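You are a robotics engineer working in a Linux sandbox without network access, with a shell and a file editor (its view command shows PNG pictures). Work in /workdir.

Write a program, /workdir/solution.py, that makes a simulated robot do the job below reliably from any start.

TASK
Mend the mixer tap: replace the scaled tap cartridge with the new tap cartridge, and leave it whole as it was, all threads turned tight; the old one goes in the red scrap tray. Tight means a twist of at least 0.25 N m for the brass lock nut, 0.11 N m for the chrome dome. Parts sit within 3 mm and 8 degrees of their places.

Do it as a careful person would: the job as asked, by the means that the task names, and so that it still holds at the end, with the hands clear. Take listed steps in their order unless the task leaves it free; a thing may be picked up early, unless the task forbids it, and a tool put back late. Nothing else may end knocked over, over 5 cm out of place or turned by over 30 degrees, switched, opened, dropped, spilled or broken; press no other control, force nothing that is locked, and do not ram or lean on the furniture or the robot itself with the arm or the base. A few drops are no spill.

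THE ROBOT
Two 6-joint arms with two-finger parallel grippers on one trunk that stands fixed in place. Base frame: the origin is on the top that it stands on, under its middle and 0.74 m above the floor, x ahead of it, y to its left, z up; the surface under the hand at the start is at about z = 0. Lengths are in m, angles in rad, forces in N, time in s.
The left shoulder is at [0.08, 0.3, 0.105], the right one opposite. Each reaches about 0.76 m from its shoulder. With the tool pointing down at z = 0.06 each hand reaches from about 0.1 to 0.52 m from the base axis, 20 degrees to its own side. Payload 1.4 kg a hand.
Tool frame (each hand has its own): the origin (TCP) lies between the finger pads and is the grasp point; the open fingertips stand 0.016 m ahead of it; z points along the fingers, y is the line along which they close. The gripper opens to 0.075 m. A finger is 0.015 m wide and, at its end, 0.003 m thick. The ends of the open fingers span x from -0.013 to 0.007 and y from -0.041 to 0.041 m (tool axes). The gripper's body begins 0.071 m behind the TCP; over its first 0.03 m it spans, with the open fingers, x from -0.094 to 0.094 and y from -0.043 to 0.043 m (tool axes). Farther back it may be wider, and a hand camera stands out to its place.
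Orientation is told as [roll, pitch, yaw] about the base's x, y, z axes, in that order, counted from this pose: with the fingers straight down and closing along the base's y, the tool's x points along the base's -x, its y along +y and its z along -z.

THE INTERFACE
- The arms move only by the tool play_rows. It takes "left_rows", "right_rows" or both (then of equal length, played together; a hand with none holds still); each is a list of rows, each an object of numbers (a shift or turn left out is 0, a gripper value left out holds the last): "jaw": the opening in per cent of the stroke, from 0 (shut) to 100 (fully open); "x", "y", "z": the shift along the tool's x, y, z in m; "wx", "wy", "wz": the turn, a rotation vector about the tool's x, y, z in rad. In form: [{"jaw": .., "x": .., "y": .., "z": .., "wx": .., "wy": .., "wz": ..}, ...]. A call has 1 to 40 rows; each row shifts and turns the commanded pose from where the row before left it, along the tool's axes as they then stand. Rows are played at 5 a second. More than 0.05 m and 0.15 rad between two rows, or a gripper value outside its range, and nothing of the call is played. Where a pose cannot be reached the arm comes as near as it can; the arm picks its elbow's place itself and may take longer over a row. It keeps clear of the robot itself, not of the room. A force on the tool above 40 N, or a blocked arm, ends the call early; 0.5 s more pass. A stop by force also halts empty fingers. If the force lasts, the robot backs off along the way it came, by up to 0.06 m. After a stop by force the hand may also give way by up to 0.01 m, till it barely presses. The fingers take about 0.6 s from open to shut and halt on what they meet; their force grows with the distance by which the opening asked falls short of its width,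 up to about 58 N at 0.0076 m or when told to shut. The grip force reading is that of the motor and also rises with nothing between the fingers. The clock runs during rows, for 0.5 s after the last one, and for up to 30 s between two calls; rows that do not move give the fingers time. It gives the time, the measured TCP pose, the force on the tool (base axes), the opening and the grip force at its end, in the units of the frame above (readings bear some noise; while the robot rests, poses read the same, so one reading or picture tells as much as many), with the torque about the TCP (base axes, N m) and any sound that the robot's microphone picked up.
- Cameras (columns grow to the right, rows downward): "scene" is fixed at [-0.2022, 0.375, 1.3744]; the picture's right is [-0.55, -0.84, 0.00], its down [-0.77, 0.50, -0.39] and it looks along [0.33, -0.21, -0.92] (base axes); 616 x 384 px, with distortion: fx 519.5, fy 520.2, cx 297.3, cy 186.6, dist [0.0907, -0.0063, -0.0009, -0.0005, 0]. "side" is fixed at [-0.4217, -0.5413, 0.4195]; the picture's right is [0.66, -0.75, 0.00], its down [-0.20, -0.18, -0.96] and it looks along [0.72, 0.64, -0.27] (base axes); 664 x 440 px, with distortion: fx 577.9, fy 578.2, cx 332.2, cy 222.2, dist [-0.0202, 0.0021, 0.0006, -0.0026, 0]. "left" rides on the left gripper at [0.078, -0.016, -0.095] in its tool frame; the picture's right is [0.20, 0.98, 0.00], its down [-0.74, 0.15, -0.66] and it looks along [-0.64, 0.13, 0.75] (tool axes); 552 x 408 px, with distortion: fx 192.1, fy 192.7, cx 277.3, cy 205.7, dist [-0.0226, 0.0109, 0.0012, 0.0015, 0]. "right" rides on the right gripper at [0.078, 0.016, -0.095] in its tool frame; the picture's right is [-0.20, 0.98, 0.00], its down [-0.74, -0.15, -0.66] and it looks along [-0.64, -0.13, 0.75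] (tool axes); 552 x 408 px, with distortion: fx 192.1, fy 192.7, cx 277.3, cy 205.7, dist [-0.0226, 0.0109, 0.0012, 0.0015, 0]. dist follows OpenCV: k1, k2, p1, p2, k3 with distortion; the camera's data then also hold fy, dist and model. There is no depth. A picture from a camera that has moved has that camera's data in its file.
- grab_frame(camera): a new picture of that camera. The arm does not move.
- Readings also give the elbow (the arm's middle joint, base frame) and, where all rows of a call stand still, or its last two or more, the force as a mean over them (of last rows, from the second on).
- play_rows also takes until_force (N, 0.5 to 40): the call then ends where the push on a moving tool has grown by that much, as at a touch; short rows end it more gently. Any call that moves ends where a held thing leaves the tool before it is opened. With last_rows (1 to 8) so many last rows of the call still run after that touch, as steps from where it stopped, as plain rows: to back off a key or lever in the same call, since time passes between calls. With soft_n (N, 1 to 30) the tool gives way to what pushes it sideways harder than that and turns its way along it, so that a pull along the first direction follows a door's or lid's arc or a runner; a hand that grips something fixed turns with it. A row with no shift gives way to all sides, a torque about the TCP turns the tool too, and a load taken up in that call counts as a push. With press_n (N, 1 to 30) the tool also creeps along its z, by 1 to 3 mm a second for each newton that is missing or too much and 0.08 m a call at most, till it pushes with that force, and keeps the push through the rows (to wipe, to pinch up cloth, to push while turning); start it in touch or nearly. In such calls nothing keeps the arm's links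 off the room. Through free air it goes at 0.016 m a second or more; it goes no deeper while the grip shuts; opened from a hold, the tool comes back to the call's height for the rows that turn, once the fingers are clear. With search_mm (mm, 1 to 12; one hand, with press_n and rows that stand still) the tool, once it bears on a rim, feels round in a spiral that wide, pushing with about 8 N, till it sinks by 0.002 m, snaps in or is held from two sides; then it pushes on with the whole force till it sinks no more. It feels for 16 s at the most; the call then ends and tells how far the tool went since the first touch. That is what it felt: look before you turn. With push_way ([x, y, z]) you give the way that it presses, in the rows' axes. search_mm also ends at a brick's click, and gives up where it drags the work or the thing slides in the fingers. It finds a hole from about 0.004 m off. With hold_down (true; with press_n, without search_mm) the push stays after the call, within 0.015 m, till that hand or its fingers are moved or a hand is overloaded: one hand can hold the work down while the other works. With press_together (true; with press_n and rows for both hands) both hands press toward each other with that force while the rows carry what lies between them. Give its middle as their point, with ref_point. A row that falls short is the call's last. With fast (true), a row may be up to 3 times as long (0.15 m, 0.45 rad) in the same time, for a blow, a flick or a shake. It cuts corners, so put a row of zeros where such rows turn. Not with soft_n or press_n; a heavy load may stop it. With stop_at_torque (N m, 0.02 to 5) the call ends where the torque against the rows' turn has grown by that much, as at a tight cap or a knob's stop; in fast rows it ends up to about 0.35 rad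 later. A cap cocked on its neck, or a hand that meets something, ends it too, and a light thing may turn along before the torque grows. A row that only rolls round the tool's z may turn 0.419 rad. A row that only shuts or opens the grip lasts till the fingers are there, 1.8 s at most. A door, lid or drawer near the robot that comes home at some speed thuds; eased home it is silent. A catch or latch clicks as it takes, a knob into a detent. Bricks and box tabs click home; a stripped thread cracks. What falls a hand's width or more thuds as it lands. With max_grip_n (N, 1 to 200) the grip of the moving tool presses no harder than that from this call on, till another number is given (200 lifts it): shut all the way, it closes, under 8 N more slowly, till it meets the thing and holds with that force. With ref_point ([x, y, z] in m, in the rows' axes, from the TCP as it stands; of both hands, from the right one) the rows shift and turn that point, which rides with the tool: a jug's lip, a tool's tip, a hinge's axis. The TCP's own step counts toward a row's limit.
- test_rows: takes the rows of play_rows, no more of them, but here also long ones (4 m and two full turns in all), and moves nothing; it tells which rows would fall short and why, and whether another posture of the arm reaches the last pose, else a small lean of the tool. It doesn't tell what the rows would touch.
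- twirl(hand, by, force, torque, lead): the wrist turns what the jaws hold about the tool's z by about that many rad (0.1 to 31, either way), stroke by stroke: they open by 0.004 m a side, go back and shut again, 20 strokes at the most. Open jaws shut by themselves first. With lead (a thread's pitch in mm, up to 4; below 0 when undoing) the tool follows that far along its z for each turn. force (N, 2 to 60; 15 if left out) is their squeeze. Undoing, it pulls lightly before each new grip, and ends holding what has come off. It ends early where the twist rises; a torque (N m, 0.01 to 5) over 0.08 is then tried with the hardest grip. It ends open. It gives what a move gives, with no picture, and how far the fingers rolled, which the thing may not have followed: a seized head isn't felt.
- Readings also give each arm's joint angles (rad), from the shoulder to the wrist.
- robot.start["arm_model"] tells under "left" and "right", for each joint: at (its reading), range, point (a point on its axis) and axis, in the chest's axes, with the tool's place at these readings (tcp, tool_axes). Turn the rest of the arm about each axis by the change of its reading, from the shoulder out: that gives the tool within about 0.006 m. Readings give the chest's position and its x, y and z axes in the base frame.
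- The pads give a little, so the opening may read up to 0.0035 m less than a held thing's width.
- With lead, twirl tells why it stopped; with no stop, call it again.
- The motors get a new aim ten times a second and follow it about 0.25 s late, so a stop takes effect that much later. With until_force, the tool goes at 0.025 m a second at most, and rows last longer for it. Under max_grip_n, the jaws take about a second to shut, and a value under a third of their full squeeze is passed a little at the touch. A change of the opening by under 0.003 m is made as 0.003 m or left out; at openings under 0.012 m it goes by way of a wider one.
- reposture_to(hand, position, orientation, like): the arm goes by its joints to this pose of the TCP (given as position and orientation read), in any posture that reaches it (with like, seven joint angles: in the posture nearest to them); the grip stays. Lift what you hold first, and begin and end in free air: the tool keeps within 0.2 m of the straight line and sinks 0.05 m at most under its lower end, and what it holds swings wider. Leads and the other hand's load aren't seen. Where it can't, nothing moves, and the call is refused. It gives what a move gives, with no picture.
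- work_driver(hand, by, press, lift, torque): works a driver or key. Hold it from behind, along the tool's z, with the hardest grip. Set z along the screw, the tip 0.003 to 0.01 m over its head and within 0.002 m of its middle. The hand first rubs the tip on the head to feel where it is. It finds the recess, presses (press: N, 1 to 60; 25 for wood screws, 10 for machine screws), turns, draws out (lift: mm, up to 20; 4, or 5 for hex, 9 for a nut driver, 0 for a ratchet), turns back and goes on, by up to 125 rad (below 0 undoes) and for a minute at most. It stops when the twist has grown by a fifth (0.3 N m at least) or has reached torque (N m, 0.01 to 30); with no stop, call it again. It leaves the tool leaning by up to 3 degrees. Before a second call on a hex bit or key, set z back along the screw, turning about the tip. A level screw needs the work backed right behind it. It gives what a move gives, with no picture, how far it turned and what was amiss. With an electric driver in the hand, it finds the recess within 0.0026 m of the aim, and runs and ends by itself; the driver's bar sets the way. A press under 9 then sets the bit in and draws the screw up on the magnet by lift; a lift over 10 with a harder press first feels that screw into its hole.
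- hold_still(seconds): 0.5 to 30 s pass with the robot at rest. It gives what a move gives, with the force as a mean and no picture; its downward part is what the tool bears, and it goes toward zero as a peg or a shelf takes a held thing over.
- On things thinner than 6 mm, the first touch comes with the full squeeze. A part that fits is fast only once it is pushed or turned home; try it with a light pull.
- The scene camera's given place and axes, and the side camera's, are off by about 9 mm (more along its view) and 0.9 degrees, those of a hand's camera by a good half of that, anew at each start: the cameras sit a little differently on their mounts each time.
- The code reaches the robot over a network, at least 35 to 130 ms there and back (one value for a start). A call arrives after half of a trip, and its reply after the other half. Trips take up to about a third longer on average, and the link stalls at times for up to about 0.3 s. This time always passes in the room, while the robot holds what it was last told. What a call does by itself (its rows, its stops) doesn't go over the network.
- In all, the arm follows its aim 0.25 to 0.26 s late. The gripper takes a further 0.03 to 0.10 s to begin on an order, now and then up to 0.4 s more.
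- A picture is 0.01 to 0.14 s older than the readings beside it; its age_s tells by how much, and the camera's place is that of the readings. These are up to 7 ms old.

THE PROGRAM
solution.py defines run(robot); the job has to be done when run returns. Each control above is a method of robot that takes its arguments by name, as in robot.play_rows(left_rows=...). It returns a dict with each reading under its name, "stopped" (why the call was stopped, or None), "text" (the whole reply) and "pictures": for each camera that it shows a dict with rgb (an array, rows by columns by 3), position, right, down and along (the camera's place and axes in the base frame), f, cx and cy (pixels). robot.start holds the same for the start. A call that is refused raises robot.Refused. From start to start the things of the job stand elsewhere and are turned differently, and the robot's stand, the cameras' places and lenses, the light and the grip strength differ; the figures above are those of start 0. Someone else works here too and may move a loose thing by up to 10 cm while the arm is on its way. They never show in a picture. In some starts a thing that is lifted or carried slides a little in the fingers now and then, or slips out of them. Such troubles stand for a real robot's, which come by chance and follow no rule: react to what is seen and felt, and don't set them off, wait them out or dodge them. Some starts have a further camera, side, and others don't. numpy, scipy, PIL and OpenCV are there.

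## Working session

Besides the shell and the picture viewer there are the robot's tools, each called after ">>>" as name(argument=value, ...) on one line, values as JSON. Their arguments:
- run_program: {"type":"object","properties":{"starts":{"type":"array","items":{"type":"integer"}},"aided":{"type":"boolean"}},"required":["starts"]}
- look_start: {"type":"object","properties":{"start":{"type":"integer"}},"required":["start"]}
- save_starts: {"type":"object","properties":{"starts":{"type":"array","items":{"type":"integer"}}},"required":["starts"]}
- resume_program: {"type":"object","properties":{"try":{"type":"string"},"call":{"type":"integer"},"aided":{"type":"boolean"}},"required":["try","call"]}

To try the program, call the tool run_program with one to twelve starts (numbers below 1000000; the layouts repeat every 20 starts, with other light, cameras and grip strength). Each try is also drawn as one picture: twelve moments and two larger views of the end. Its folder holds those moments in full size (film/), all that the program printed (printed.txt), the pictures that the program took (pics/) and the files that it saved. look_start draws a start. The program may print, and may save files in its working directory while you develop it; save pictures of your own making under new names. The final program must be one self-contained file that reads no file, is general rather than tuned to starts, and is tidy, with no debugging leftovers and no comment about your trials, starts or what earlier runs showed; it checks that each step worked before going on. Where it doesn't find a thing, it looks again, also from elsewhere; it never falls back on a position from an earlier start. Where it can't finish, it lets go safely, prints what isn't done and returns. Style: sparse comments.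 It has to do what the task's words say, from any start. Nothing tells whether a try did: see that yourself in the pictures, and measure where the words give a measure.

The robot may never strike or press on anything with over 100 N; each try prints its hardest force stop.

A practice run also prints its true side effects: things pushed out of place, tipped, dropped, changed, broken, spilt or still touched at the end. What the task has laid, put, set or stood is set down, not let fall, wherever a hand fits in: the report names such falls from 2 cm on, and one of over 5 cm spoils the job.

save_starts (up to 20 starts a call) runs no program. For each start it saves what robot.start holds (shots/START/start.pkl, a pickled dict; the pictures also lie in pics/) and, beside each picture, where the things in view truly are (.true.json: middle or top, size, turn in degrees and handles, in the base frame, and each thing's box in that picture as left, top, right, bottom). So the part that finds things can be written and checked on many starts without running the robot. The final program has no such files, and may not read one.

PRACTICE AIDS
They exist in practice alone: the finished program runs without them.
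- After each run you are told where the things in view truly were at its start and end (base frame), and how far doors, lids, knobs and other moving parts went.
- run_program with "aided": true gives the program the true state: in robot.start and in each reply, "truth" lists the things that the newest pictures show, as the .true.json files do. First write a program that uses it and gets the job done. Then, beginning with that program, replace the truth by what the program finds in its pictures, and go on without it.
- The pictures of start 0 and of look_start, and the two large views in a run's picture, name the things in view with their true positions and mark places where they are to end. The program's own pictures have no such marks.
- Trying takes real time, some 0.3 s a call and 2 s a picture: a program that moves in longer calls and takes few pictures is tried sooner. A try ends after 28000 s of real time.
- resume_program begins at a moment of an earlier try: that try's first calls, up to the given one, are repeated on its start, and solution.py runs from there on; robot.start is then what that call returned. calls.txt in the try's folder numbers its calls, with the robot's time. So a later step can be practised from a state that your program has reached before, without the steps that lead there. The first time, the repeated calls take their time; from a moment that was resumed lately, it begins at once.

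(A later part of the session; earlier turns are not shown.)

View /tmp/o.png

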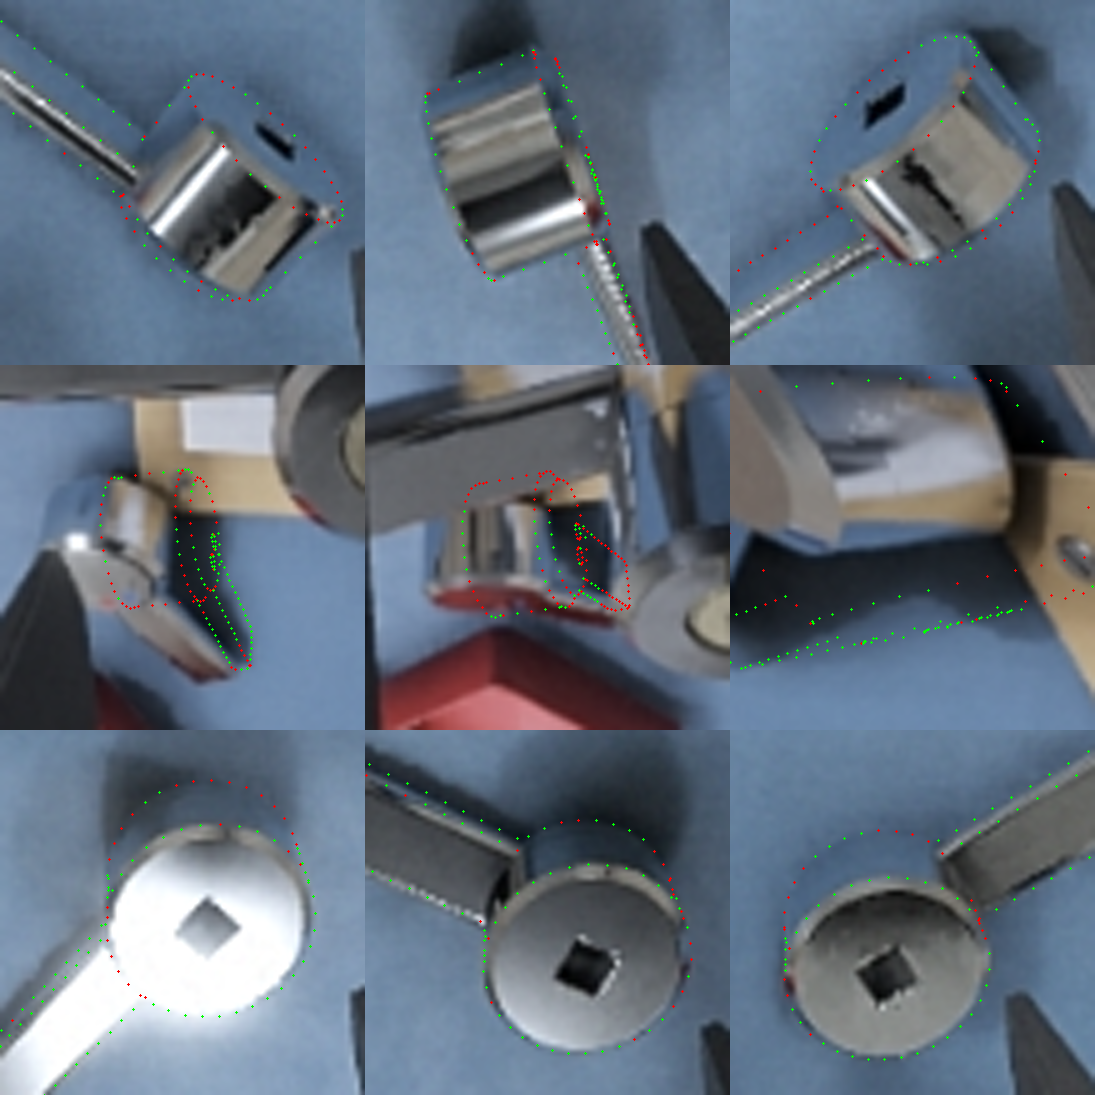

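```bash
cd /workdir; wc -l dev/*.py; cat dev/job.py
```

```text
   195 dev/arm.py
   362 dev/bench.py
    44 dev/board.py
    15 dev/build.py
    47 dev/cal.py
    36 dev/cam.py
   100 dev/dbg.py
     4 dev/ed.py
    63 dev/fing.py
    35 dev/fp.py
   185 dev/hands.py
     6 dev/idx.py
   292 dev/job.py
    46 dev/kin.py
    13 dev/m.py
    35 dev/mv.py
    10 dev/off.py
   160 dev/parts.py
     8 dev/pp.py
    39 dev/prof.py
    13 dev/pv.py
   154 dev/room.py
    15 dev/s2.py
    35 dev/sc.py
   138 dev/scene.py
    17 dev/show.py
     3 dev/sol_dev.py
    18 dev/survey.py
     5 dev/t.py
    18 dev/tc.py
    29 dev/th.py
    24 dev/tp.py
    13 dev/tq.py
    15 dev/tr.py
    28 dev/ts.py
   275 dev/vis.py
     5 dev/z.py
  2500 total
from hands import *
from contextlib import suppress

LEAD = 0.0015 / (2 * np.pi)
PECKS = [(0, 0, 0), (0, 0, 0), (1, 0, 0), (-1, 0, 0), (0, 0, 1), (0, 0, -1), (0, 1, 0), (0, -1, 0), (2, 0, 0), (-2, 0, 0)]


class Job(Handling):
    def centre(self, goal, within):
        """Comes to rest at the goal, going by the board in the hand's pictures."""
        for _ in range(4):
            self.look()
            if apart(self.arm.tool(), goal) < within:
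                break
            self.settle(goal, 0.8 * within)

    def fitting_grasps(self, part):
        """Those of the part's groups of grasps with which the hand has room to work it on the tap."""
        how = dict(low=-0.03, high=0.025, close=self.at_tap() + [self.board], width=part.fitting[0][0].opening)
        for play, least in ((0.1, 0.008), (0.05, 0.003), (0, 0.001)):
            groups = part.fitting
            for yaw in sorted({-play, play, 0}, key=abs, reverse=True):
                groups = [self.plan.roomy(group, lambda grasp: grasp.at(level(0, 0, yaw, part.seat)), least, **how) for group in groups]
            if any(groups):
                return groups
        raise Stuck(f"the hand has no room at the {part.name}")

    def sweep(self, part):
        """The widest range of yaw through which the hand can turn the part."""
        grasp, foot = part.fitting[0][0], self.arm.foot()
        yaws = np.arctan2(-foot[1], -foot[0]) + grid(2.4, 0.06)
        free = [self.plan.column(grasp.at(level(0, 0, yaw, part.seat)), -0.006, 0.02, close=self.at_tap()) > 0.004 for yaw in yaws]
        runs = blobs(np.array([free]))
        if not runs or runs[0].sum() < 10:
            raise Stuck(f"the hand has no room to turn the {part.name}")
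        return yaws[runs[0][0]][[1, -2]]

    def grip_on_tap(self, part, grasp, force):
        for _ in range(3):
            self.centre(part.reach(grasp), 0.001)
            if self.take(part, grasp, force):
                return
        self.withdraw(part)
        part.fast = False
        self.lose(part, part.middle())
        raise Setback(f"the fingers don't get the {part.name}")

    def come_down(self, part, grasps, force):
        """Takes hold of a part that sits on the tap, in the first of the grasps that there is a way to."""
        for grasp in grasps:
            self.arm.open(grasp.opening)
            if self.travel(part.reach(grasp), self.top() + 0.028 - part.reach(grasp)[2, 3]):
                self.centre(self.arm.aim, 0.0025)
                self.move(part.reach(grasp), step=0.01)
                return self.grip_on_tap(part, grasp, force)
        raise Stuck(f"the arm finds no way to the {part.name}")

    def on_axis(self, yaw, z, x=0.0, y=0.0):
        """The hand's pose, at that yaw, that holds the part upright at height z over the tap."""
        return level(x, y, yaw - yaw_of(inv(self.held.hold)), z) @ inv(self.held.hold)

    def wind(self, start, end, z):
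        self.move(*(self.on_axis(yaw, z) for yaw in np.linspace(start, end, 2 + int(abs(end - start) / 0.131))[1:]), touching=True)

    def regrip(self, start, end, z, force):
        """Lets go, turns the hand back from start to end and takes the part anew."""
        part = self.let_go(level(0, 0, z=z))
        grasps = part.fitting[0][0].turned(*np.degrees(np.linspace(start, end, 2 + int(abs(end - start) / 0.131))))
        self.move(*map(part.reach, grasps[1:]))
        self.grip_on_tap(part, grasps[-1], force)

    def unscrew(self, part):
        low, high = self.sweep(part)
        self.come_down(part, part.fitting[0][0].turned(*np.degrees(np.linspace(low, high, 6)[:-1])), 58)
        part.thread = 0.0
        while part.thread < 45:
            stroke = high - part.grasp.yaw
            z = min(part.seat + (part.thread + stroke) * LEAD, part.rest)
            self.wind(part.grasp.yaw, high, z + 0.002)
            if part.thread > np.pi and self.comes_off():
                return self.lift_off()
            part.thread += stroke
            self.regrip(high, low, z, 45)
        raise Stuck(f"the {part.name} doesn't come off")

    def pull_out(self, part):
        self.come_down(part, sum(self.fitting_grasps(part), []), 45)
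        goal = self.arm.aim
        for _ in range(3):
            for pull in np.arange(0.012, 0.055, 0.007):
                self.move(raised(goal, pull), step=0.006, touching=True)
                if self.foot() > part.rest + 0.006:
                    part.fast = False
                    return self.lift_off()
            self.move(goal, touching=True)
            self.grip_on_tap(self.let_go(level(0, 0, z=part.seat)), part.grasp, 58)
        raise Stuck(f"the {part.name} doesn't come off")

    def scrap(self):
        """Sets the held part down in the tray."""
        part, near = self.held, np.zeros(3)
        for _ in range(5):
            if self.tray.pose is None:
                trays = (self.sight_tray(view) for view, _ in self.lookouts(near))
                self.tray.pose = next((T for T in trays if T is not None), None)
                if self.tray.pose is None:
                    raise Stuck("the tray is nowhere to be seen")
            near, goal = self.tray.pose[:3, 3], self.over_tray()
            self.tray.pose = self.sight_tray(self.look())
            if self.tray.pose is not None and np.linalg.norm(self.tray.pose[:3, 3] - near) < 0.015:
                return self.set_down(pose(p=self.tray.pose[:3, 3] - near) @ goal, 0.004)
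        raise Stuck(f"the {part.name} can't be brought over the tray")

    def over_tray(self):
        part, middle = self.held, self.tray.pose[:3, 3] + Z * 0.004
        for lean in (0, 0.1, -0.1, 0.2, -0.2, 0.3, 0.4, 0.5, 0.6, 0.7, 0.8):
            leaning = turn(self.arm.lean_axis(self.tray.pose) * lean)
            goals = [part.shape.laid(leaning @ turn(Z * yaw) @ DOWN @ part.hold[:3, :3], middle) @ inv(part.hold) for yaw in ALL_ROUND]
            for goal in self.plan.roomy(goals, high=0.04, close=[self.table], load=self.load(), width=part.grasp.opening)[:2]:
                if self.travel(goal, 0.04):
                    return goal
        raise Stuck("the tray is out of reach")

    def take_off(self, part):
        if part.fast:
            (self.unscrew if part in (self.dome, self.nut) else self.pull_out)(part)
        elif part is self.old or part in self.at_tap():
            self.fetch(part)
        if self.held is self.old:
            self.scrap()
        elif self.held:
            self.park()

    def offer(self, yaws):
        """Carries the held part over the tap, at one of the hand's yaws, and feels for the place where it sinks in."""
        part = self.held
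        yaw = next((yaw for yaw in yaws if self.travel(self.on_axis(yaw, self.top()), 0.014)), None)
        if yaw is None:
            raise Setback(f"the arm finds no way to the tap with the {part.name}")
        for n, peck in enumerate(PECKS):
            if n % 3 < 2 and not self.check_hold():
                break
            x, y, _ = self.arm.tool()[:3, :2] @ peck[:2] * 0.0014
            above = self.on_axis(yaw + 0.06 * peck[2] * bool(part.shape.bars), part.entry + 0.004, x, y)
            if not n:
                self.settle(self.lowered(above, self.foot()), 0.0015)
            self.move(above, step=0.006)
            self.centre(above, 0.0006)
            if self.sink(above, part.rest - 0.008) < part.rest + min(0.006, (part.entry - part.rest) / 2):
                return above
            self.move(above, step=0.006, touching=True)
        self.lift_off()
        raise Setback(f"the {part.name} doesn't go on")

    def seated(self, part):
        """Whether the hand's camera shows the part down in its seat."""
        view, rises = self.look(), np.arange(-0.002, 0.03, 0.001)
        score = agreement(part.shape, view, grain(view, 0.5), level(0, 0, z=part.seat), rises[:, None] * Z)
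        self.score = score.max(), rises[score.argmax()]  #DEV
        part.pose = level(0, 0, z=part.seat + max(0, rises[score.argmax()] - 0.002))
        return score.max() > 0.3 and rises[score.argmax()] < 0.0045

    def leave(self, part):
        """Lets go of a part that has been fitted, and checks it by sight."""
        self.withdraw(self.let_go(level(0, 0, z=part.seat)))
        part.fast = self.seated(part) or any(self.seated(part) for _ in self.walk_round(Z * 0.1, self.at_tap(), 2))
        if not part.fast:
            self.lose(part, part.middle())
            raise Setback(f"the {part.name} isn't in its seat")

    def press_in(self, part):
        self.arm.snapped = False
        if part.fast:
            self.come_down(part, sum(self.fitting_grasps(part), []), 58)
            goal = self.arm.aim
        else:
            self.fetch(part, self.fitting_grasps(part))
            goal = self.offer([yaw_of(inv(part.hold))])
        for push in (0.018, 0.026, 0.034, 0.042):
            before = self.foot()
            self.move(self.lowered(goal, before - push), step=0.006, touching=True)
            force = self.arm.force[2]
            self.move(self.lowered(goal, self.foot()), step=0.01, touching=True)
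            if self.arm.snapped or force > 29 or part is self.new and before - 0.0007 < self.foot() < part.seat + 0.004:
                break
        self.leave(part)

    def screw_on(self, part, force, twist_wanted):
        """Turns the part on with a grip that slips before the thread would suffer, then tightens it in small steps."""
        if part.fast:
            low, high = self.sweep(part)
            self.come_down(part, part.fitting[0][0].turned(*np.degrees(np.linspace(high, low, 6)[:-1])), force)
        else:
            self.fetch(part, part.fitting)
            low, high = self.sweep(part)
            self.offer(np.linspace(high, low, 6)[:-1])
            self.arm.grip(force)
            part.turned = 0.0
        yaw, running, rise, creep = high + wrap(yaw_of(self.arm.aim) - high + 2) - 2, [0.06], 0.0, 0
        while rise < twist_wanted:
            z = max(part.rest - part.turned * LEAD, part.seat)
            if part.turned > 50:
                raise Stuck(f"the {part.name} doesn't get tight")
            if yaw < low + 0.02:
                if not part.fast and part.turned > 5 and self.comes_off():
                    self.lift_off()
                    raise Setback(f"the {part.name} hasn't caught its thread")
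                self.regrip(yaw, high, z, 58 if rise > 0.25 else force)
                yaw = high
            creep = 3 if rise > 0.1 else max(0, creep - 1)
            step = min(0.04 if creep else 0.26 if part.turned > part.thread - 0.5 else 0.52, yaw - low)
            self.wind(yaw, yaw - step, z - 0.003)
            yaw, part.turned, before = yaw - step, part.turned + step, rise
            rise = self.arm.moment[2] - np.median(running)
            if rise < 0.1:
                running.append(self.arm.moment[2])
            if before <= 0.25 < rise < twist_wanted:
                self.arm.grip(58)
        self.wind(yaw, yaw + 0.08 * twist_wanted, part.seat)
        self.leave(part)
        if part.turned < 0.6 * part.thread:
            self.unscrew(part)
            raise Setback(f"the {part.name} binds before its thread ends")

    def clear(self):
        """Brings the open hand to rest in free air, away from the work."""
        work = [thing.pose[:3, 3] for thing in self.parts + [self.tap] if thing.pose is not None]
        poses = [upright(self.arm.foot() * [1, 1, 0] + turn(Z * yaw) @ [r, 0, 0.14], yaw) for yaw in ALL_ROUND for r in (0.18, 0.24, 0.3, 0.36)]
        poses = [T for T in poses if self.plan.clearance(T) > 0.025]
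        self.arm.open()
        for _, T in ranked((min(0.17, *np.linalg.norm((work - T[:3, 3])[:, :2], axis=1)) - 0.1 * apart(T, self.arm.tool()), T) for T in poses)[:6]:
            if self.travel(T):
                return
        raise Stuck("the hand finds no way clear of the work")

    def recover(self):
        """Frees the hand and finds what has gone astray."""
        if self.held:
            self.park()
        for part in self.parts:
            if part.lost_near is not None:
                self.hunt(part)

    def attempt(self, step):
        for _ in range(8):
            try:
                if step != Job.find_tap:
                    self.recover()
                return step(self)
            except Setback as setback:
                trouble = setback
                self.note(setback)  #DEV
        raise Stuck(trouble)

    def give_up(self):
        """Leaves what the hand holds where it can't fall, and draws the hand away."""
        for _ in range(2):
            with suppress(Stuck, Setback, self.robot.Refused):
                if self.held and self.held.fast:
                    self.withdraw(self.let_go())
                elif self.held:
                    with suppress(Stuck):
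                        self.park()
                    if self.held:
                        self.set_down(self.arm.tool(), 0)
                return self.clear()


STEPS = [("find the tap", Job.find_tap),
         ("pull the lever off", lambda job: job.take_off(job.lever)),
         ("unscrew the dome", lambda job: job.take_off(job.dome)),
         ("unscrew the lock nut", lambda job: job.take_off(job.nut)),
         ("put the scaled cartridge in the tray", lambda job: job.take_off(job.old)),
         ("put the new cartridge in", lambda job: job.press_in(job.new)),
         ("tighten the lock nut", lambda job: job.screw_on(job.nut, 32, 0.48)),
         ("tighten the dome", lambda job: job.screw_on(job.dome, 22, 0.25)),
         ("press the lever on", lambda job: job.press_in(job.lever)),
         ("move the hand clear", Job.clear)]


def run(robot):
    job, done = None, 0
    try:
        job = Job(robot)
        for _, step in STEPS:
            job.done = done  #DEV
            job.attempt(step)
            done += 1
    except (Stuck, robot.Refused) as trouble:
        print(f"Stopped because {trouble}. Not done: {'; '.join(name for name, _ in STEPS[done:])}.")
        if job:
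            job.give_up()
```

```bash
cd /workdir; cat dev/hands.py
```

```text
from bench import *


class Handling(Bench):
    """Taking parts up, wherever and however they lie, and setting them down."""

    def foot(self, T=None):
        """The height of the held part's lowest point, with the hand at T or where it is."""
        return put(self.arm.tool() if T is None else T, self.load())[:, 2].min()

    def lowered(self, T, z):
        return raised(T, z - self.foot(T))

    def sink(self, T, lowest):
        """Lowers the hand straight down from T till the held part bears on something; gives its foot's height."""
        for _ in range(12):
            before = self.foot()
            self.move(self.lowered(T, max(before - 0.009, lowest)), step=0.004, touching=True)
            if before - self.foot() < 0.002:
                break
        return self.foot()

    def take(self, part, grasp, force):
        """Shuts the fingers on the part; False, with the fingers open again, if they didn't get it."""
        self.arm.grip(force)
        if abs(self.arm.width + 0.001 - grasp.width) > 0.003:
            self.arm.open(grasp.opening)
            return False
        meant = part.reach(grasp)
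        off = inv(self.arm.tool()) @ meant
        off = twist(np.r_[off[:3, 3] * [1, 0, 1], turn_of(off[:3, :3]) * [0, 1, not grasp.flat]])
        hold = off @ inv(meant) @ part.pose
        if abs(hold[1, 2]) < 0.7:
            hold = pose(turn(np.cross(Y, hold[:3, 2]) * hold[1, 2])) @ hold
        hold[1, 3] = -hold[1, 2] * grasp.height
        self.held, part.grasp, part.hold, part.pose = part, grasp, hold, None
        return True

    def let_go(self, place=None):
        part, self.held, tool = self.held, None, self.arm.tool()
        part.pose = tool @ part.hold if place is None else place
        self.arm.open(self.arm.width + (0.008 if abs(tool[2, 1]) > 0.5 else 0.02))
        return part

    def withdraw(self, part):
        back = self.arm.tool() @ pose(p=-Z * 0.025)
        self.move(back, raised(back, max(0, self.top([part]) + 0.028 - back[2, 3])))

    def comes_off(self):
        """Tries the held part with a pull."""
        before, aim = self.foot(), self.arm.aim
        self.move(self.lowered(aim, before + 0.014), step=0.007, touching=True)
        self.held.fast = self.foot() < before + 0.008
        if self.held.fast:
            self.move(aim, touching=True)
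        return not self.held.fast

    def lift_off(self):
        place = self.arm.tool() @ self.held.hold
        self.move(self.lowered(pose(p=-place[:3, 3]) @ self.arm.tool(), max(self.top() + 0.01, self.foot())), step=0.008)

    def spots(self):
        """Free places on the table: near the tap, but with room all round, first."""
        P = put(inv(self.to_scene), FLOOR[::4, ::4].reshape(-1, 3))
        room, inland = (cv2.distanceTransform(np.uint8(mask), cv2.DIST_L2, 5)[::4, ::4].ravel() * CELL
                        for mask in (self.survey.table, self.survey.top))

        def nearer(distance, p):
            return np.maximum(0, distance - np.linalg.norm((P - p)[:, :2], axis=1))
        crowded = sum(nearer(0.11, thing.pose[:3, 3]) for thing in self.parts + [self.tray] if thing.pose is not None and thing not in self.at_tap())
        out = np.abs(np.linalg.norm((P - self.arm.foot())[:, :2], axis=1) - 0.28)
        cost = (np.linalg.norm(P, axis=1) + 3 * crowded + 2 * nearer(0.19, self.arm.base()[:3, 3])
                + 2 * np.maximum(0, [0.12 - inland, 0.05 - room, out - 0.08]).sum(0))
        usable = np.flatnonzero((room > 0.035) & (inland > 0.06) & (out < 0.16))
        return P[usable[np.argsort(cost[usable])]]

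    def leans(self):
        """Turns of the hand, best first, from which the held part comes to stand, or else to lie; each with the turn
        that would set it down flat."""
        part = self.held
        axis, tilt = unit(np.cross(Z, part.hold[:3, 2])), np.pi - tilt_of(part.hold)
        topples = np.arctan2(part.shape.radius, 1.25 * part.shape.middle[2])
        for rest, spare in ((0, topples - 0.22), (np.pi / 2, 0.28), (np.pi, 0.28)):
            for short in np.arange(0, min(spare, abs(tilt - rest) + 0.01), 0.09):
                if (lean := abs(tilt - rest) - short) < (0.97 if abs(axis[0]) > 0.7 else 0.85):
                    yield turn(axis * np.sign(tilt - rest) * lean), turn(axis * (tilt - rest))

    def parkings(self, wanted):
        """Hand poses that set the held part down where it can be taken up again, each with the part's pose after."""
        part, spots = self.held, self.spots()
        how = dict(close=[self.table], width=part.grasp.opening)

        def serves(T):
            angles, grasps = zip(*part.grasps(T))
            useful = sum(wanted, []) if tilt_of(T) < 0.5 else [g for a, g in zip(angles, grasps) if a < angles[0] + 0.25][::-1]
            return not useful or any(self.plan.column(part.reach(g, T), 0, 0.04, **how) > 0.004 for g in useful)
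        for some in (spots[:24:2], spots[24:240:6]):
            for lean, flat in self.leans():
                for p in some:
                    options = []
                    for yaw in ALL_ROUND[::2]:
                        held, after = (part.shape.laid(turn(Z * yaw) @ DOWN @ R @ part.hold[:3, :3], p) for R in (lean, flat))
                        T = held @ inv(part.hold)
                        if self.on_table(put(after, part.shape.skin)).all() and self.plan.clearance(raised(T, 0.01), load=self.load(), **how) > 0.011:
                            options.append((T, after))
                    yield from islice((pair for pair in self.plan.roomy(options, lambda pair: pair[0], high=0.04, load=self.load(), **how) if serves(pair[1])), 1)

    def set_down(self, T, floor):
        """Lowers the held part from above T onto the floor and lets go."""
        self.check_hold()
        z = self.sink(T, floor - 0.02)
        self.move(self.lowered(T, z - 0.001), touching=True)
        self.withdraw(self.let_go())

    def park(self, wanted=()):
        part = self.held
        for T, after in islice(self.parkings(wanted), 8):
            if self.travel(T, 0.018):
                self.set_down(T, 0)
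                if tilt_of(part.pose) > 0.25:
                    self.lose(part, part.middle())
                else:
                    part.pose = level(*part.pose[:2, 3], heading(part.pose))
                return
        raise Stuck(f"there is no free place for the {part.name}")

    def approach(self, part, wanted, failed):
        """Brings the open fingers above the part, in the most useful grasp that has room, and gives that."""
        grasps = [grasp for _, grasp in part.grasps(part.pose)]
        if not wanted:
            grasps.sort(key=lambda grasp: abs(grasp.lean))
        size = len(grasps) // 17
        close = [part, self.table] + [self.board] * int(self.floor_at(part.middle()) > 0.005) + self.at_tap() * (part in self.at_tap())
        for group in [*wanted * int(tilt_of(part.pose) < 0.5), *(grasps[i:i + size] for i in range(0, len(grasps), size))]:
            group = [g for g in group if all(np.linalg.norm((part.reach(g) - T) * [1, 1, 1, 20]) > 0.3 for T in failed)]
            if not group:
                continue
            top = self.top(self.at_tap() if part in self.at_tap() else [part])
            hover = max(0.03, top + 0.03 - part.reach(group[0])[2, 3])
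            group = self.plan.roomy(group, part.reach, high=hover, close=close, width=group[0].opening)
            for grasp in sorted(group, key=lambda g: not self.plan.in_sight(part.reach(g), part.middle(), close))[:3]:
                self.arm.open(grasp.opening)
                if self.travel(part.reach(grasp), hover):
                    return grasp, hover
        raise Stuck(f"the hand has no room at the {part.name}")

    def pick(self, part, grasp, hover):
        """Goes down on the part by sight, takes it and lifts it; False if that fails."""
        on_tap = part in self.at_tap()
        for rise, within in ((hover, 0.003), (0, 0.001)):
            for n in range(4):
                if (n or rise) and not self.sight(part, self.look(), 0.008, 0.02 if grasp.flat else 0.08):
                    self.withdraw(part)
                    return False
                goal = raised(part.reach(grasp), rise)
                if apart(self.arm.tool(), goal) < within:
                    break
                self.settle(goal, 0.9 * within)
        if apart(self.arm.tool(), goal) > 0.003 or not self.take(part, grasp, 45):
            self.withdraw(part)
            return False
        if not on_tap:
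            self.move(raised(self.arm.tool(), 0.02))
        elif self.comes_off():
            self.lift_off()
        else:
            self.withdraw(self.let_go(level(0, 0, z=np.clip(self.foot(), part.seat, part.rest))))
            raise Setback(f"the {part.name} is fast on the tap")
        return True

    def fetch(self, part, wanted=()):
        """Takes the part up, if wanted upright and in one of those grasps; sets it down and regrips as that needs."""
        failed = []
        for _ in range(12):
            self.locate(part)
            keyed = part is not self.new or tilt_of(part.pose) < 0.3 and part not in self.at_tap() and self.find_rib(part)
            grasp, hover = self.approach(part, wanted, failed)
            if not self.pick(part, grasp, hover):
                failed.append(part.reach(grasp))
                self.lose(part, part.middle())
            elif self.check_hold() and keyed and any(grasp in group for group in wanted) or not wanted:
                return
            else:
                self.park(wanted)
        raise Stuck(f"the {part.name} can't be picked up")
```

```bash
cd /workdir; cat dev/bench.py
```

```text
from room import *
from typing import NamedTuple


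class Stuck(Exception):
    """The job can't go on."""


class Setback(Exception):
    """The step has to be taken again."""


class Grasp(NamedTuple):
    """The pads' middle meets the part at height, and lies ahead of the TCP. Flat faces line up with the pads."""
    height: float
    ahead: float
    width: float
    flat: bool = False
    yaw: float = 0.0
    lean: float = 0.0

    def at(self, T, floor=0.0):
        p, s = put(T, Z * self.height), np.sin(self.lean)
        p[2] = max(p[2], floor + 0.0015 + (0.016 - self.ahead) * np.cos(self.lean) + 0.006 * abs(s) - 0.003 * s)
        return upright(p, heading(T) + self.yaw) @ pose(turn(Y * self.lean)) @ pose(p=(0.001 if self.flat else 0.003, 0, -self.ahead))

    def turned(self, *degrees):
        return [self._replace(yaw=yaw) for yaw in np.radians(degrees)]

    @property
    def opening(self):
        return self.width + 0.026


def tilt_of(T):
    return np.arccos(np.clip(T[2, 2], -1, 1))


class Part(Thing):
    """seat: its foot's height in the tap; entry and rest: the heights where it first meets the tap and where it comes
    to lie. fitting: groups of grasps that serve at the tap; standing and lying: those that take it from the table."""

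    def __init__(self, name, shape, seat, entry, rest, fitting, standing, lying, tint):
        super().__init__(name, shape.solids, level(0, 0, z=seat))
        self.shape, self.seat, self.entry, self.rest, self.tint = shape, seat, entry, rest, tint
        self.fitting, self.standing, self.lying = fitting, standing, lying
        self.fast, self.lost_near, self.grasp, self.hold = True, None, None, None
        self.thread = self.turned = 0.0

    def reach(self, grasp, T=None):
        T = self.pose if T is None else T
        return grasp.at(T, put(T, self.shape.skin)[:, 2].min())

    def grasps(self, T):
        """Every way to take it as it lies at T, with the angle between its axis and the hand's; the smallest first."""
        options = [grasp._replace(lean=lean) for grasp in (self.standing if abs(T[2, 2]) > 0.88 else self.lying) for lean in grid(0.88, 0.11)]
        angles = [np.arccos(np.clip(-grasp.at(T)[:3, 2] @ T[:3, 2], -1, 1)) + 0.2 * abs(grasp.lean) * grasp.flat for grasp in options]
        return sorted(zip(angles, options))

    def middle(self):
        return put(self.pose, self.shape.middle)


def tap_parts():
    chrome, brass = [(-0.6, -0.2, -0.05), (0.25, 0.5, 0.08)], [(-0.3, 0.3, 0.05), (9, 9, 9)]
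    scaled, blue = [(-0.1, 0.25, -0.08), (9, 9, 0.16)], [(-9, -9, -9), (-0.52, 9, 9)]

    def round_part(name, shape, heights, wall, tint):
        every = wall.turned(*range(0, 360, 15))
        return Part(name, shape, *heights, [every], every, wall.turned(90, 270), tint)

    def cartridge(name, tint):
        stem, body = Grasp(0.057, 0.0085, 0.008, True), Grasp(0.023, 0.006, 0.0365)
        return Part(name, CARTRIDGE, 0.056, 0.080, 0.066, [stem.turned(0, 90, 180, 270)],
                    body.turned(*range(0, 360, 15)), body.turned(90, 270), tint)
    hub, faces = Grasp(0.012, 0.005, 0.042), Grasp(0.0135, 0.012, 0.027, True)
    lever = Part("lever", LEVER, 0.103, 0.120, 0.1045, [hub.turned(0, -9, 9, -18, 18), hub.turned(180, 165, 195, 150, 210)],
                 hub.turned(-18, 0, 18, 150, 165, 195, 210), faces.turned(0, 180), chrome)
    return [lever, round_part("dome", DOME, (0.068, 0.096, 0.071), Grasp(0.018, 0.006, 0.054), chrome),
            round_part("lock nut", NUT, (0.072, 0.082, 0.076), Grasp(0.012, 0.006, 0.048), brass),
            cartridge("scaled cartridge", scaled), cartridge("new cartridge", blue)]


def tray_solids():
    walls = [block((s * 0.056, s * 0.06), (-0.05, 0.05), (0, 0.028)) for s in (-1, 1)]
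    return walls + [block((-0.06, 0.06), (s * 0.046, s * 0.05), (0, 0.028)) for s in (-1, 1)]


class Bench:
    """What is known of the things on the table, in the tap's frame, and how the hand's camera finds them."""

    def __init__(self, robot):
        self.robot, self.held, reply = robot, None, robot.start
        chains = {side: Chain(reply["arm_model"][side], np.array(reply["chest position"])) for side in ("left", "right")}
        reply, solids, tap = self.first_look(chains)
        side, idle = sorted(chains, key=lambda side: np.linalg.norm(chains[side].foot - tap[:3, 3]))
        self.arm = Arm(robot, reply, side, chains[side], tap)
        self.to_scene = tap
        self.lever, self.dome, self.nut, self.old, self.new = self.parts = tap_parts()
        self.table = Thing("table", [block((-1, 1), (-1, 1), (-0.1, 0))], np.eye(4))
        self.board = Thing("board", [block((-0.07, 0.07), (-0.08, 0.08), (0, 0.008)), block((-0.055, 0.055), (-0.055, 0.055), (0, 0.012))], np.eye(4))
        self.tap = Thing("tap", [drum(0.027, 0.01, 0.068), drum(0.021, 0.068, 0.08), block((0, 0.105), (-0.015, 0.015), (0.025, 0.05))], np.eye(4))
        self.tray, self.leaflet = Thing("tray", tray_solids()), Thing("leaflet", [LEAFLET])
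        tray = find_tray(self.survey.view, self.survey.hidden, lambda P: self.survey.top[cell_of(P)])
        for thing, place in ((self.tray, tray), (self.new, self.survey.cartridge()), (self.leaflet, self.survey.leaflet())):
            thing.pose = None if place is None else inv(tap) @ place
        self.new.fast, self.new.lost_near = False, np.zeros(3) if self.new.pose is None else None
        self.plan = Planner(self.arm, solids[idle], self.parts + [self.table, self.board, self.tap, self.tray, self.leaflet])

    def first_look(self, chains):
        """Finds the tap in a fixed camera's picture, if need be with the hands raised and drawn aside."""
        reply = self.robot.start
        for _ in range(3):
            solids = {side: arm_solids(chains[side], read_pose(reply, side)) for side in chains}
            for name in sorted({"scene", "side"} & set(self.robot.start["pictures"])):
                shown = reply if reply is self.robot.start else self.robot.grab_frame(camera=name)
                self.survey = Survey(View(shown["pictures"][name]), solids["left"] + solids["right"])
                if (tap := self.survey.tap()) is not None:
                    return reply, solids, tap
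            reply = self.robot.play_rows(left_rows=[{"y": 0.02, "z": -0.005}] * 2, right_rows=[{"y": -0.02, "z": -0.005}] * 2)
        raise Stuck("the tap isn't in sight")

    def on_table(self, P):
        return self.survey.top[cell_of(put(self.to_scene, P))]

    def floor_at(self, p):
        for z in (0.012, 0.008):
            if self.board.gap(np.array([[p[0], p[1], z - 0.001]])) < 0:
                return z
        return 0.004 * (self.tray.pose is not None and np.all(np.abs(put(inv(self.tray.pose), p)[:2]) < (0.06, 0.05)))

    def at_tap(self):
        return [self.tap] + [part for part in self.parts if part.pose is not None and np.hypot(*part.middle()[:2]) < 0.025]

    def top(self, things=None):
        return max(P[:, 2].max() for thing in things or self.at_tap() for P in thing.placed())

    def solids(self, *but):
        robot = [P for thing in self.plan.robot + [self.plan.foot] for P in thing.solids]
        things = [P for thing in self.parts + [self.tap, self.tray, self.leaflet] if thing not in but for P in thing.placed()]
        return things + [put(self.arm.base(), P) for P in robot]

    def load(self):
        return put(self.held.hold, self.held.shape.skin) if self.held else np.zeros((0, 3))

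    def lose(self, part, near):
        """Till it is found, a part that went missing over the tap is taken to be perched on top of it."""
        part.pose, part.lost_near = None, near
        if np.hypot(*near[:2]) < 0.06 and near[2] > 0.06:
            part.pose = level(0, 0, z=self.top())

    def check_grip(self):
        if self.held and self.arm.width < 0.003:
            part, self.held = self.held, None
            self.lose(part, self.arm.tool()[:3, 3])
            raise Setback(f"the {part.name} slipped out of the fingers")

    def move(self, *goals, **how):
        done = self.arm.move(*map(self.arm.eased, goals), **how)
        self.check_grip()
        return done

    def settle(self, goal, within):
        self.arm.settle(self.arm.eased(goal), within)
        self.check_grip()

    def travel(self, goal, hover=0.0, height=0.0):
        """Moves by a free way to the goal, or to hover above it; False where there is none."""
        above = self.arm.eased(raised(goal, hover))
        height = max(height, 0.07 + np.linalg.norm(self.load()[:, 1:], axis=1).max(initial=0.016))
        for _ in range(3):
            way = self.plan.route(above, height, [goal] if hover else [], width=self.arm.width, load=self.load())
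            if way is None:
                break
            if self.move(*way, step=0.025):
                return True
        return False

    def look(self, span=0.0):
        load = [put(self.held.hold, P) for P in self.held.solids] if self.held else []
        return self.arm.look(self.solids(), load, span)

    def face(self, p, but=(), suits=lambda direction: True):
        """Moves the camera to where it sees the point well, from a direction that suits; gives that, or None."""
        arm, tries = self.arm, 0
        height = max(0.105 + 0.04 * bool(self.held), p[2] + 0.08)
        for back, aside in ((0.1, 0), (0.1, 0.5), (0.06, 0), (0.15, 0), (0.1, 1), (0.16, 0.7), (0.22, 0.8)):
            poses = [(direction, arm.eased(upright(p * [1, 1, 0] - turn(Z * direction)[:, 0] * back + Z * height, direction + s)
                                           @ pose(p=-arm.mount[:3, 3] * [1, 1, 0]), 0.5))
                     for direction in filter(suits, ALL_ROUND) for s in {-aside, aside}]
            poses = [pair for pair in poses if self.plan.in_sight(pair[1], p, [*but, self.board, self.table])]
            for direction, T in self.plan.roomy(poses, lambda pair: pair[1], least=0.01)[:2]:
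                if self.travel(T, height=height):
                    return direction
                if (tries := tries + 1) == 4:
                    return None

    def walk_round(self, p, but, count):
        """Faces the point from up to count different sides, one after the other."""
        sides = []
        for gap in (1.1, 0.5):
            while len(sides) < count:
                side = self.face(p, but, lambda direction: all(abs(wrap(direction - side)) > gap for side in sides))
                if side is None:
                    break
                sides.append(side)
                yield side

    def find_tap(self):
        """Learns from several sides where the tap truly is, and what the arm's readings are off by."""
        seen = 0
        for _ in self.walk_round(Z * 0.1, self.at_tap(), 7):
            seen += bool(self.look(0.012 if seen else 0.04).board)
            if seen == 3:
                return
        if seen < 2:
            raise Stuck("the tap can't be made out from close by")

    def blank_known(self, view, *but):
        """Hides from the search the things that are known, the board's edges and what lies beyond the table."""
        beyond = ~np.any([self.on_table(view.on_level(coarse_pixels(view), z)) for z in (0, 0.04)], 0)
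        view.hidden = np.max([view.hidden, shade(view, self.solids(self.tray, *but), view.pose, 2)], 0)
        view.blank = cv2.resize(np.float32(beyond), view.size, interpolation=cv2.INTER_NEAREST) * (self.tap not in but)
        cv2.polylines(view.blank, np.int32(np.round(view.pixels(board_outline().P))).reshape(8, -1, 2), False, 1, 3)
        return view

    def lookouts(self, near, *but):
        """Pictures that together show the table, from near a place outward, each with the places that it shows."""
        cells = put(inv(self.to_scene), FLOOR[::10, ::10][self.survey.top[::10, ::10]])
        cells = np.array([p + Z * (self.floor_at(p) + 0.018) for p in cells if np.linalg.norm(p - self.arm.foot()) < 0.68])
        cells = cells[np.all([Solid(P).gap(cells) > 0.008 for P in self.solids(self.tray, *but)], 0)]
        left = np.ones(len(cells), bool)
        for _ in range(40):
            if not left.any():
                return
            target = min(cells[left], key=lambda p: np.linalg.norm((p - near)[:2]))
            faced = self.face(target, but) is not None
            left &= np.linalg.norm(cells - target, axis=1) > (0.01 if faced else 0.07)
            if faced:
                view = self.blank_known(self.look(), *but)
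                uv = view.pixels(cells)
                shown = view.inside(uv, 12) & (np.linalg.norm((cells - view.pose[:3, 3])[:, :2], axis=1) < 0.27)
                covered = view.sample(uv, cv2.blur(view.hidden, (25, 25)))
                left &= ~shown | (covered > 0.1)
                yield view, cells[shown & (covered < 0.9)]

    def sight(self, part, view, span, turn_spread=0.15):
        """Looks for the part within span of where it was, lying as it did; True if it is there."""
        shape = part.shape
        turns = grid(0.52, 0.26) if shape is CARTRIDGE and turn_spread > 0.1 and tilt_of(part.pose) < 0.5 else [0]
        score, T = search(shape, view, [shape.nudged(part.pose, 0, Z * yaw) for yaw in turns], span, (-0.003, 0, 0.003), 2)[0]
        self.score = score  #DEV
        if score < 0.33 or not self.tinted_like(part, view, T):
            return False
        was = np.r_[0, 0, part.pose[2, 3] - T[2, 3], wrap(heading(part.pose) - heading(T)) * (turn_spread < 0.1)]
        x = fit_part(shape, view, lambda x: shape.nudged(T, x[:3], Z * x[3]), np.zeros(4), was, (0.005, 0.005, 0.0012, turn_spread))
        part.pose = shape.nudged(T, x[:3], Z * x[3])
        return True

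    def tinted_like(self, part, view, T):
        """Whether the part's place in the picture has its colours: the quartiles of warmth, and the greenness."""
        inside = cv2.erode(shade(view, [put(T, P) for P in part.solids], view.pose, 0), np.ones((3, 3))) > view.hidden
        hue = hues(view.smooth[inside])
        if len(hue) < 30:
            return False
        tint = np.r_[np.quantile(hue[:, 0], [0.25, 0.75]), np.median(hue[:, 1])]
        return np.all((part.tint[0] < tint) & (tint < part.tint[1]))

    def study(self, part, guesses, span):
        """Looks from several sides how the part may lie, near one of the guessed ways; gives a score and its pose."""
        shape, views, found, score, T = part.shape, [], [], 0, None
        p = np.mean([put(T, shape.middle) for T in guesses], 0)
        but = [part] + self.at_tap() * int(p[2] > 0.06)
        for _ in self.walk_round(np.minimum(p, [9, 9, 0.1]), but, 3):
            views.append(self.blank_known(self.look(), *but))
            found += [T for _, T in search(shape, views[-1], guesses, span, keep=12)]
            score, T = consensus(shape, views, found)
            if score < 0.33:
                break
        return score * (sum(self.tinted_like(part, view, T) for view in views) >= len(views) / 2), T

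    def rests(self, part, p):
        return [part.shape.laid(R, np.r_[p[:2], self.floor_at(p)]) for R in part.shape.rests]

    def suspects(self, part, view, cells):
        """Where in the picture the part may be, as (score, place), the likeliest first."""
        busy = view.sample(view.pixels(cells), cv2.blur(np.linalg.norm(grain(view, 1.5), axis=2), (41, 41))) > 0.04
        found = ranked(search(part.shape, view, self.rests(part, p), 0.022, keep=3)[0] for p in cells[busy])
        return [(score, put(T, part.shape.middle)) for score, T in found if score > 0.33 and self.tinted_like(part, view, T)]

    def hunt(self, part):
        """Looks for a lost part, on the tap if it fell there and then all over the table, till a match is sure."""
        found, tried = [], []

        def matches():
            if part.pose is not None:
                yield self.study(part, [part.shape.nudged(level(0, 0, yaw, z), 0, w) for w in (np.zeros(3), *ring(0.17, 0, 6))
                                        for z in np.arange(part.seat, part.pose[2, 3] + 0.003, 0.004) for yaw in part.shape.headings], 0.008)
            for view, cells in self.lookouts(part.lost_near, part):
                for score, p in self.suspects(part, view, cells)[:4]:
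                    if all(np.linalg.norm(p - q) > 0.02 or score > s + 0.1 for s, q in tried):
                        tried.append((score, p))
                        yield self.study(part, self.rests(part, p), 0.022)
        self.arm.open()
        for match in matches():
            found = ranked(found + [match])
            if found[0][0] > 0.54:
                break
        if not found or found[0][0] < 0.38:
            raise Stuck(f"the {part.name} is nowhere to be seen")
        part.pose, part.lost_near = found[0][1], None

    def locate(self, part):
        if part.lost_near is None:
            self.arm.open()
            if self.face(np.minimum(part.middle(), [9, 9, 0.1]), [part] + self.at_tap() * (part in self.at_tap())) is not None:
                if self.sight(part, self.look(), 0.008 if part in self.at_tap() else 0.025):
                    return
            self.lose(part, part.middle())
        self.hunt(part)

    def find_rib(self, part):
        """Turns the standing cartridge's pose so that its x points to the rib, which shows only from the side."""
        for quarter in (0, 1, 2, 3):
            along = heading(part.pose) + quarter * np.pi / 2
            if self.face(part.middle(), [part], lambda direction: abs(np.sin(direction - along)) < 0.14 * (1 + quarter // 2)) is None:
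                continue
            view = self.look()
            if not self.sight(part, view, 0.012):
                return False
            sides = [T for T in (part.pose @ level(0, 0, yaw) for yaw in ALL_ROUND[::6]) if abs(np.sin(heading(T) - along)) > 0.7]
            warmth, shares = hues(view.smooth)[..., 0], []
            for T in sides:
                body, rib, beyond = (np.median(view.sample(view.pixels(put(T, block([r], [0], np.linspace(0.006, 0.026, 8)))), warmth))
                                     for r in (0.014, 0.0192, 0.025))
                shares.append((beyond - rib) / max(beyond - body, 0.1))
            self.shares = shares  #DEV
            if max(shares) > 0.5 and max(shares) - min(shares) > 0.3:
                part.pose = sides[np.argmax(shares)]
                return True
        return False

    def sight_tray(self, view):
        load = [put(self.arm.tool() @ self.held.hold, P) for P in self.held.solids]
        return find_tray(view, np.maximum(view.hidden, shade(view, self.solids(self.tray) + load, view.pose)), self.on_table)

    def check_hold(self):
        """Measures how the part lies between the pads now; True if that is still square enough to fit it."""
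        view, part, tool = self.look(), self.held, self.arm.tool()

        def hold(x):
            return pose(turn(Y * x[2]), (x[0], 0, x[1] + part.grasp.ahead)) @ pose(p=-Z * part.grasp.ahead) @ part.hold @ level(0, 0, x[3])
        shifts, tries = block(grid(0.008, 0.001), [0], grid(0.012, 0.001)), []
        for pitch in grid(0.56, 0.07):
            score = agreement(part.shape, view, grain(view, 0.5), tool @ hold([0, 0, pitch, 0]), shifts @ tool[:3, :3].T)
            score -= 4 * np.linalg.norm(shifts, axis=1) + 0.2 * abs(pitch)
            tries.append((score.max(), np.r_[shifts[score.argmax(), ::2], pitch, 0]))
        score, x = ranked(tries)[0]
        self.score = score  #DEV
        if score > 0.2:
            part.hold = hold(fit_part(part.shape, view, lambda x: tool @ hold(x), x, x, (0.002, 0.001, 0.02, 0.05 if part is self.lever else 1e-4)))
        return score > 0.2 and part.hold[2, 2] < -np.cos(0.11) and abs(self.arm.width - part.grasp.width) < 0.004
```

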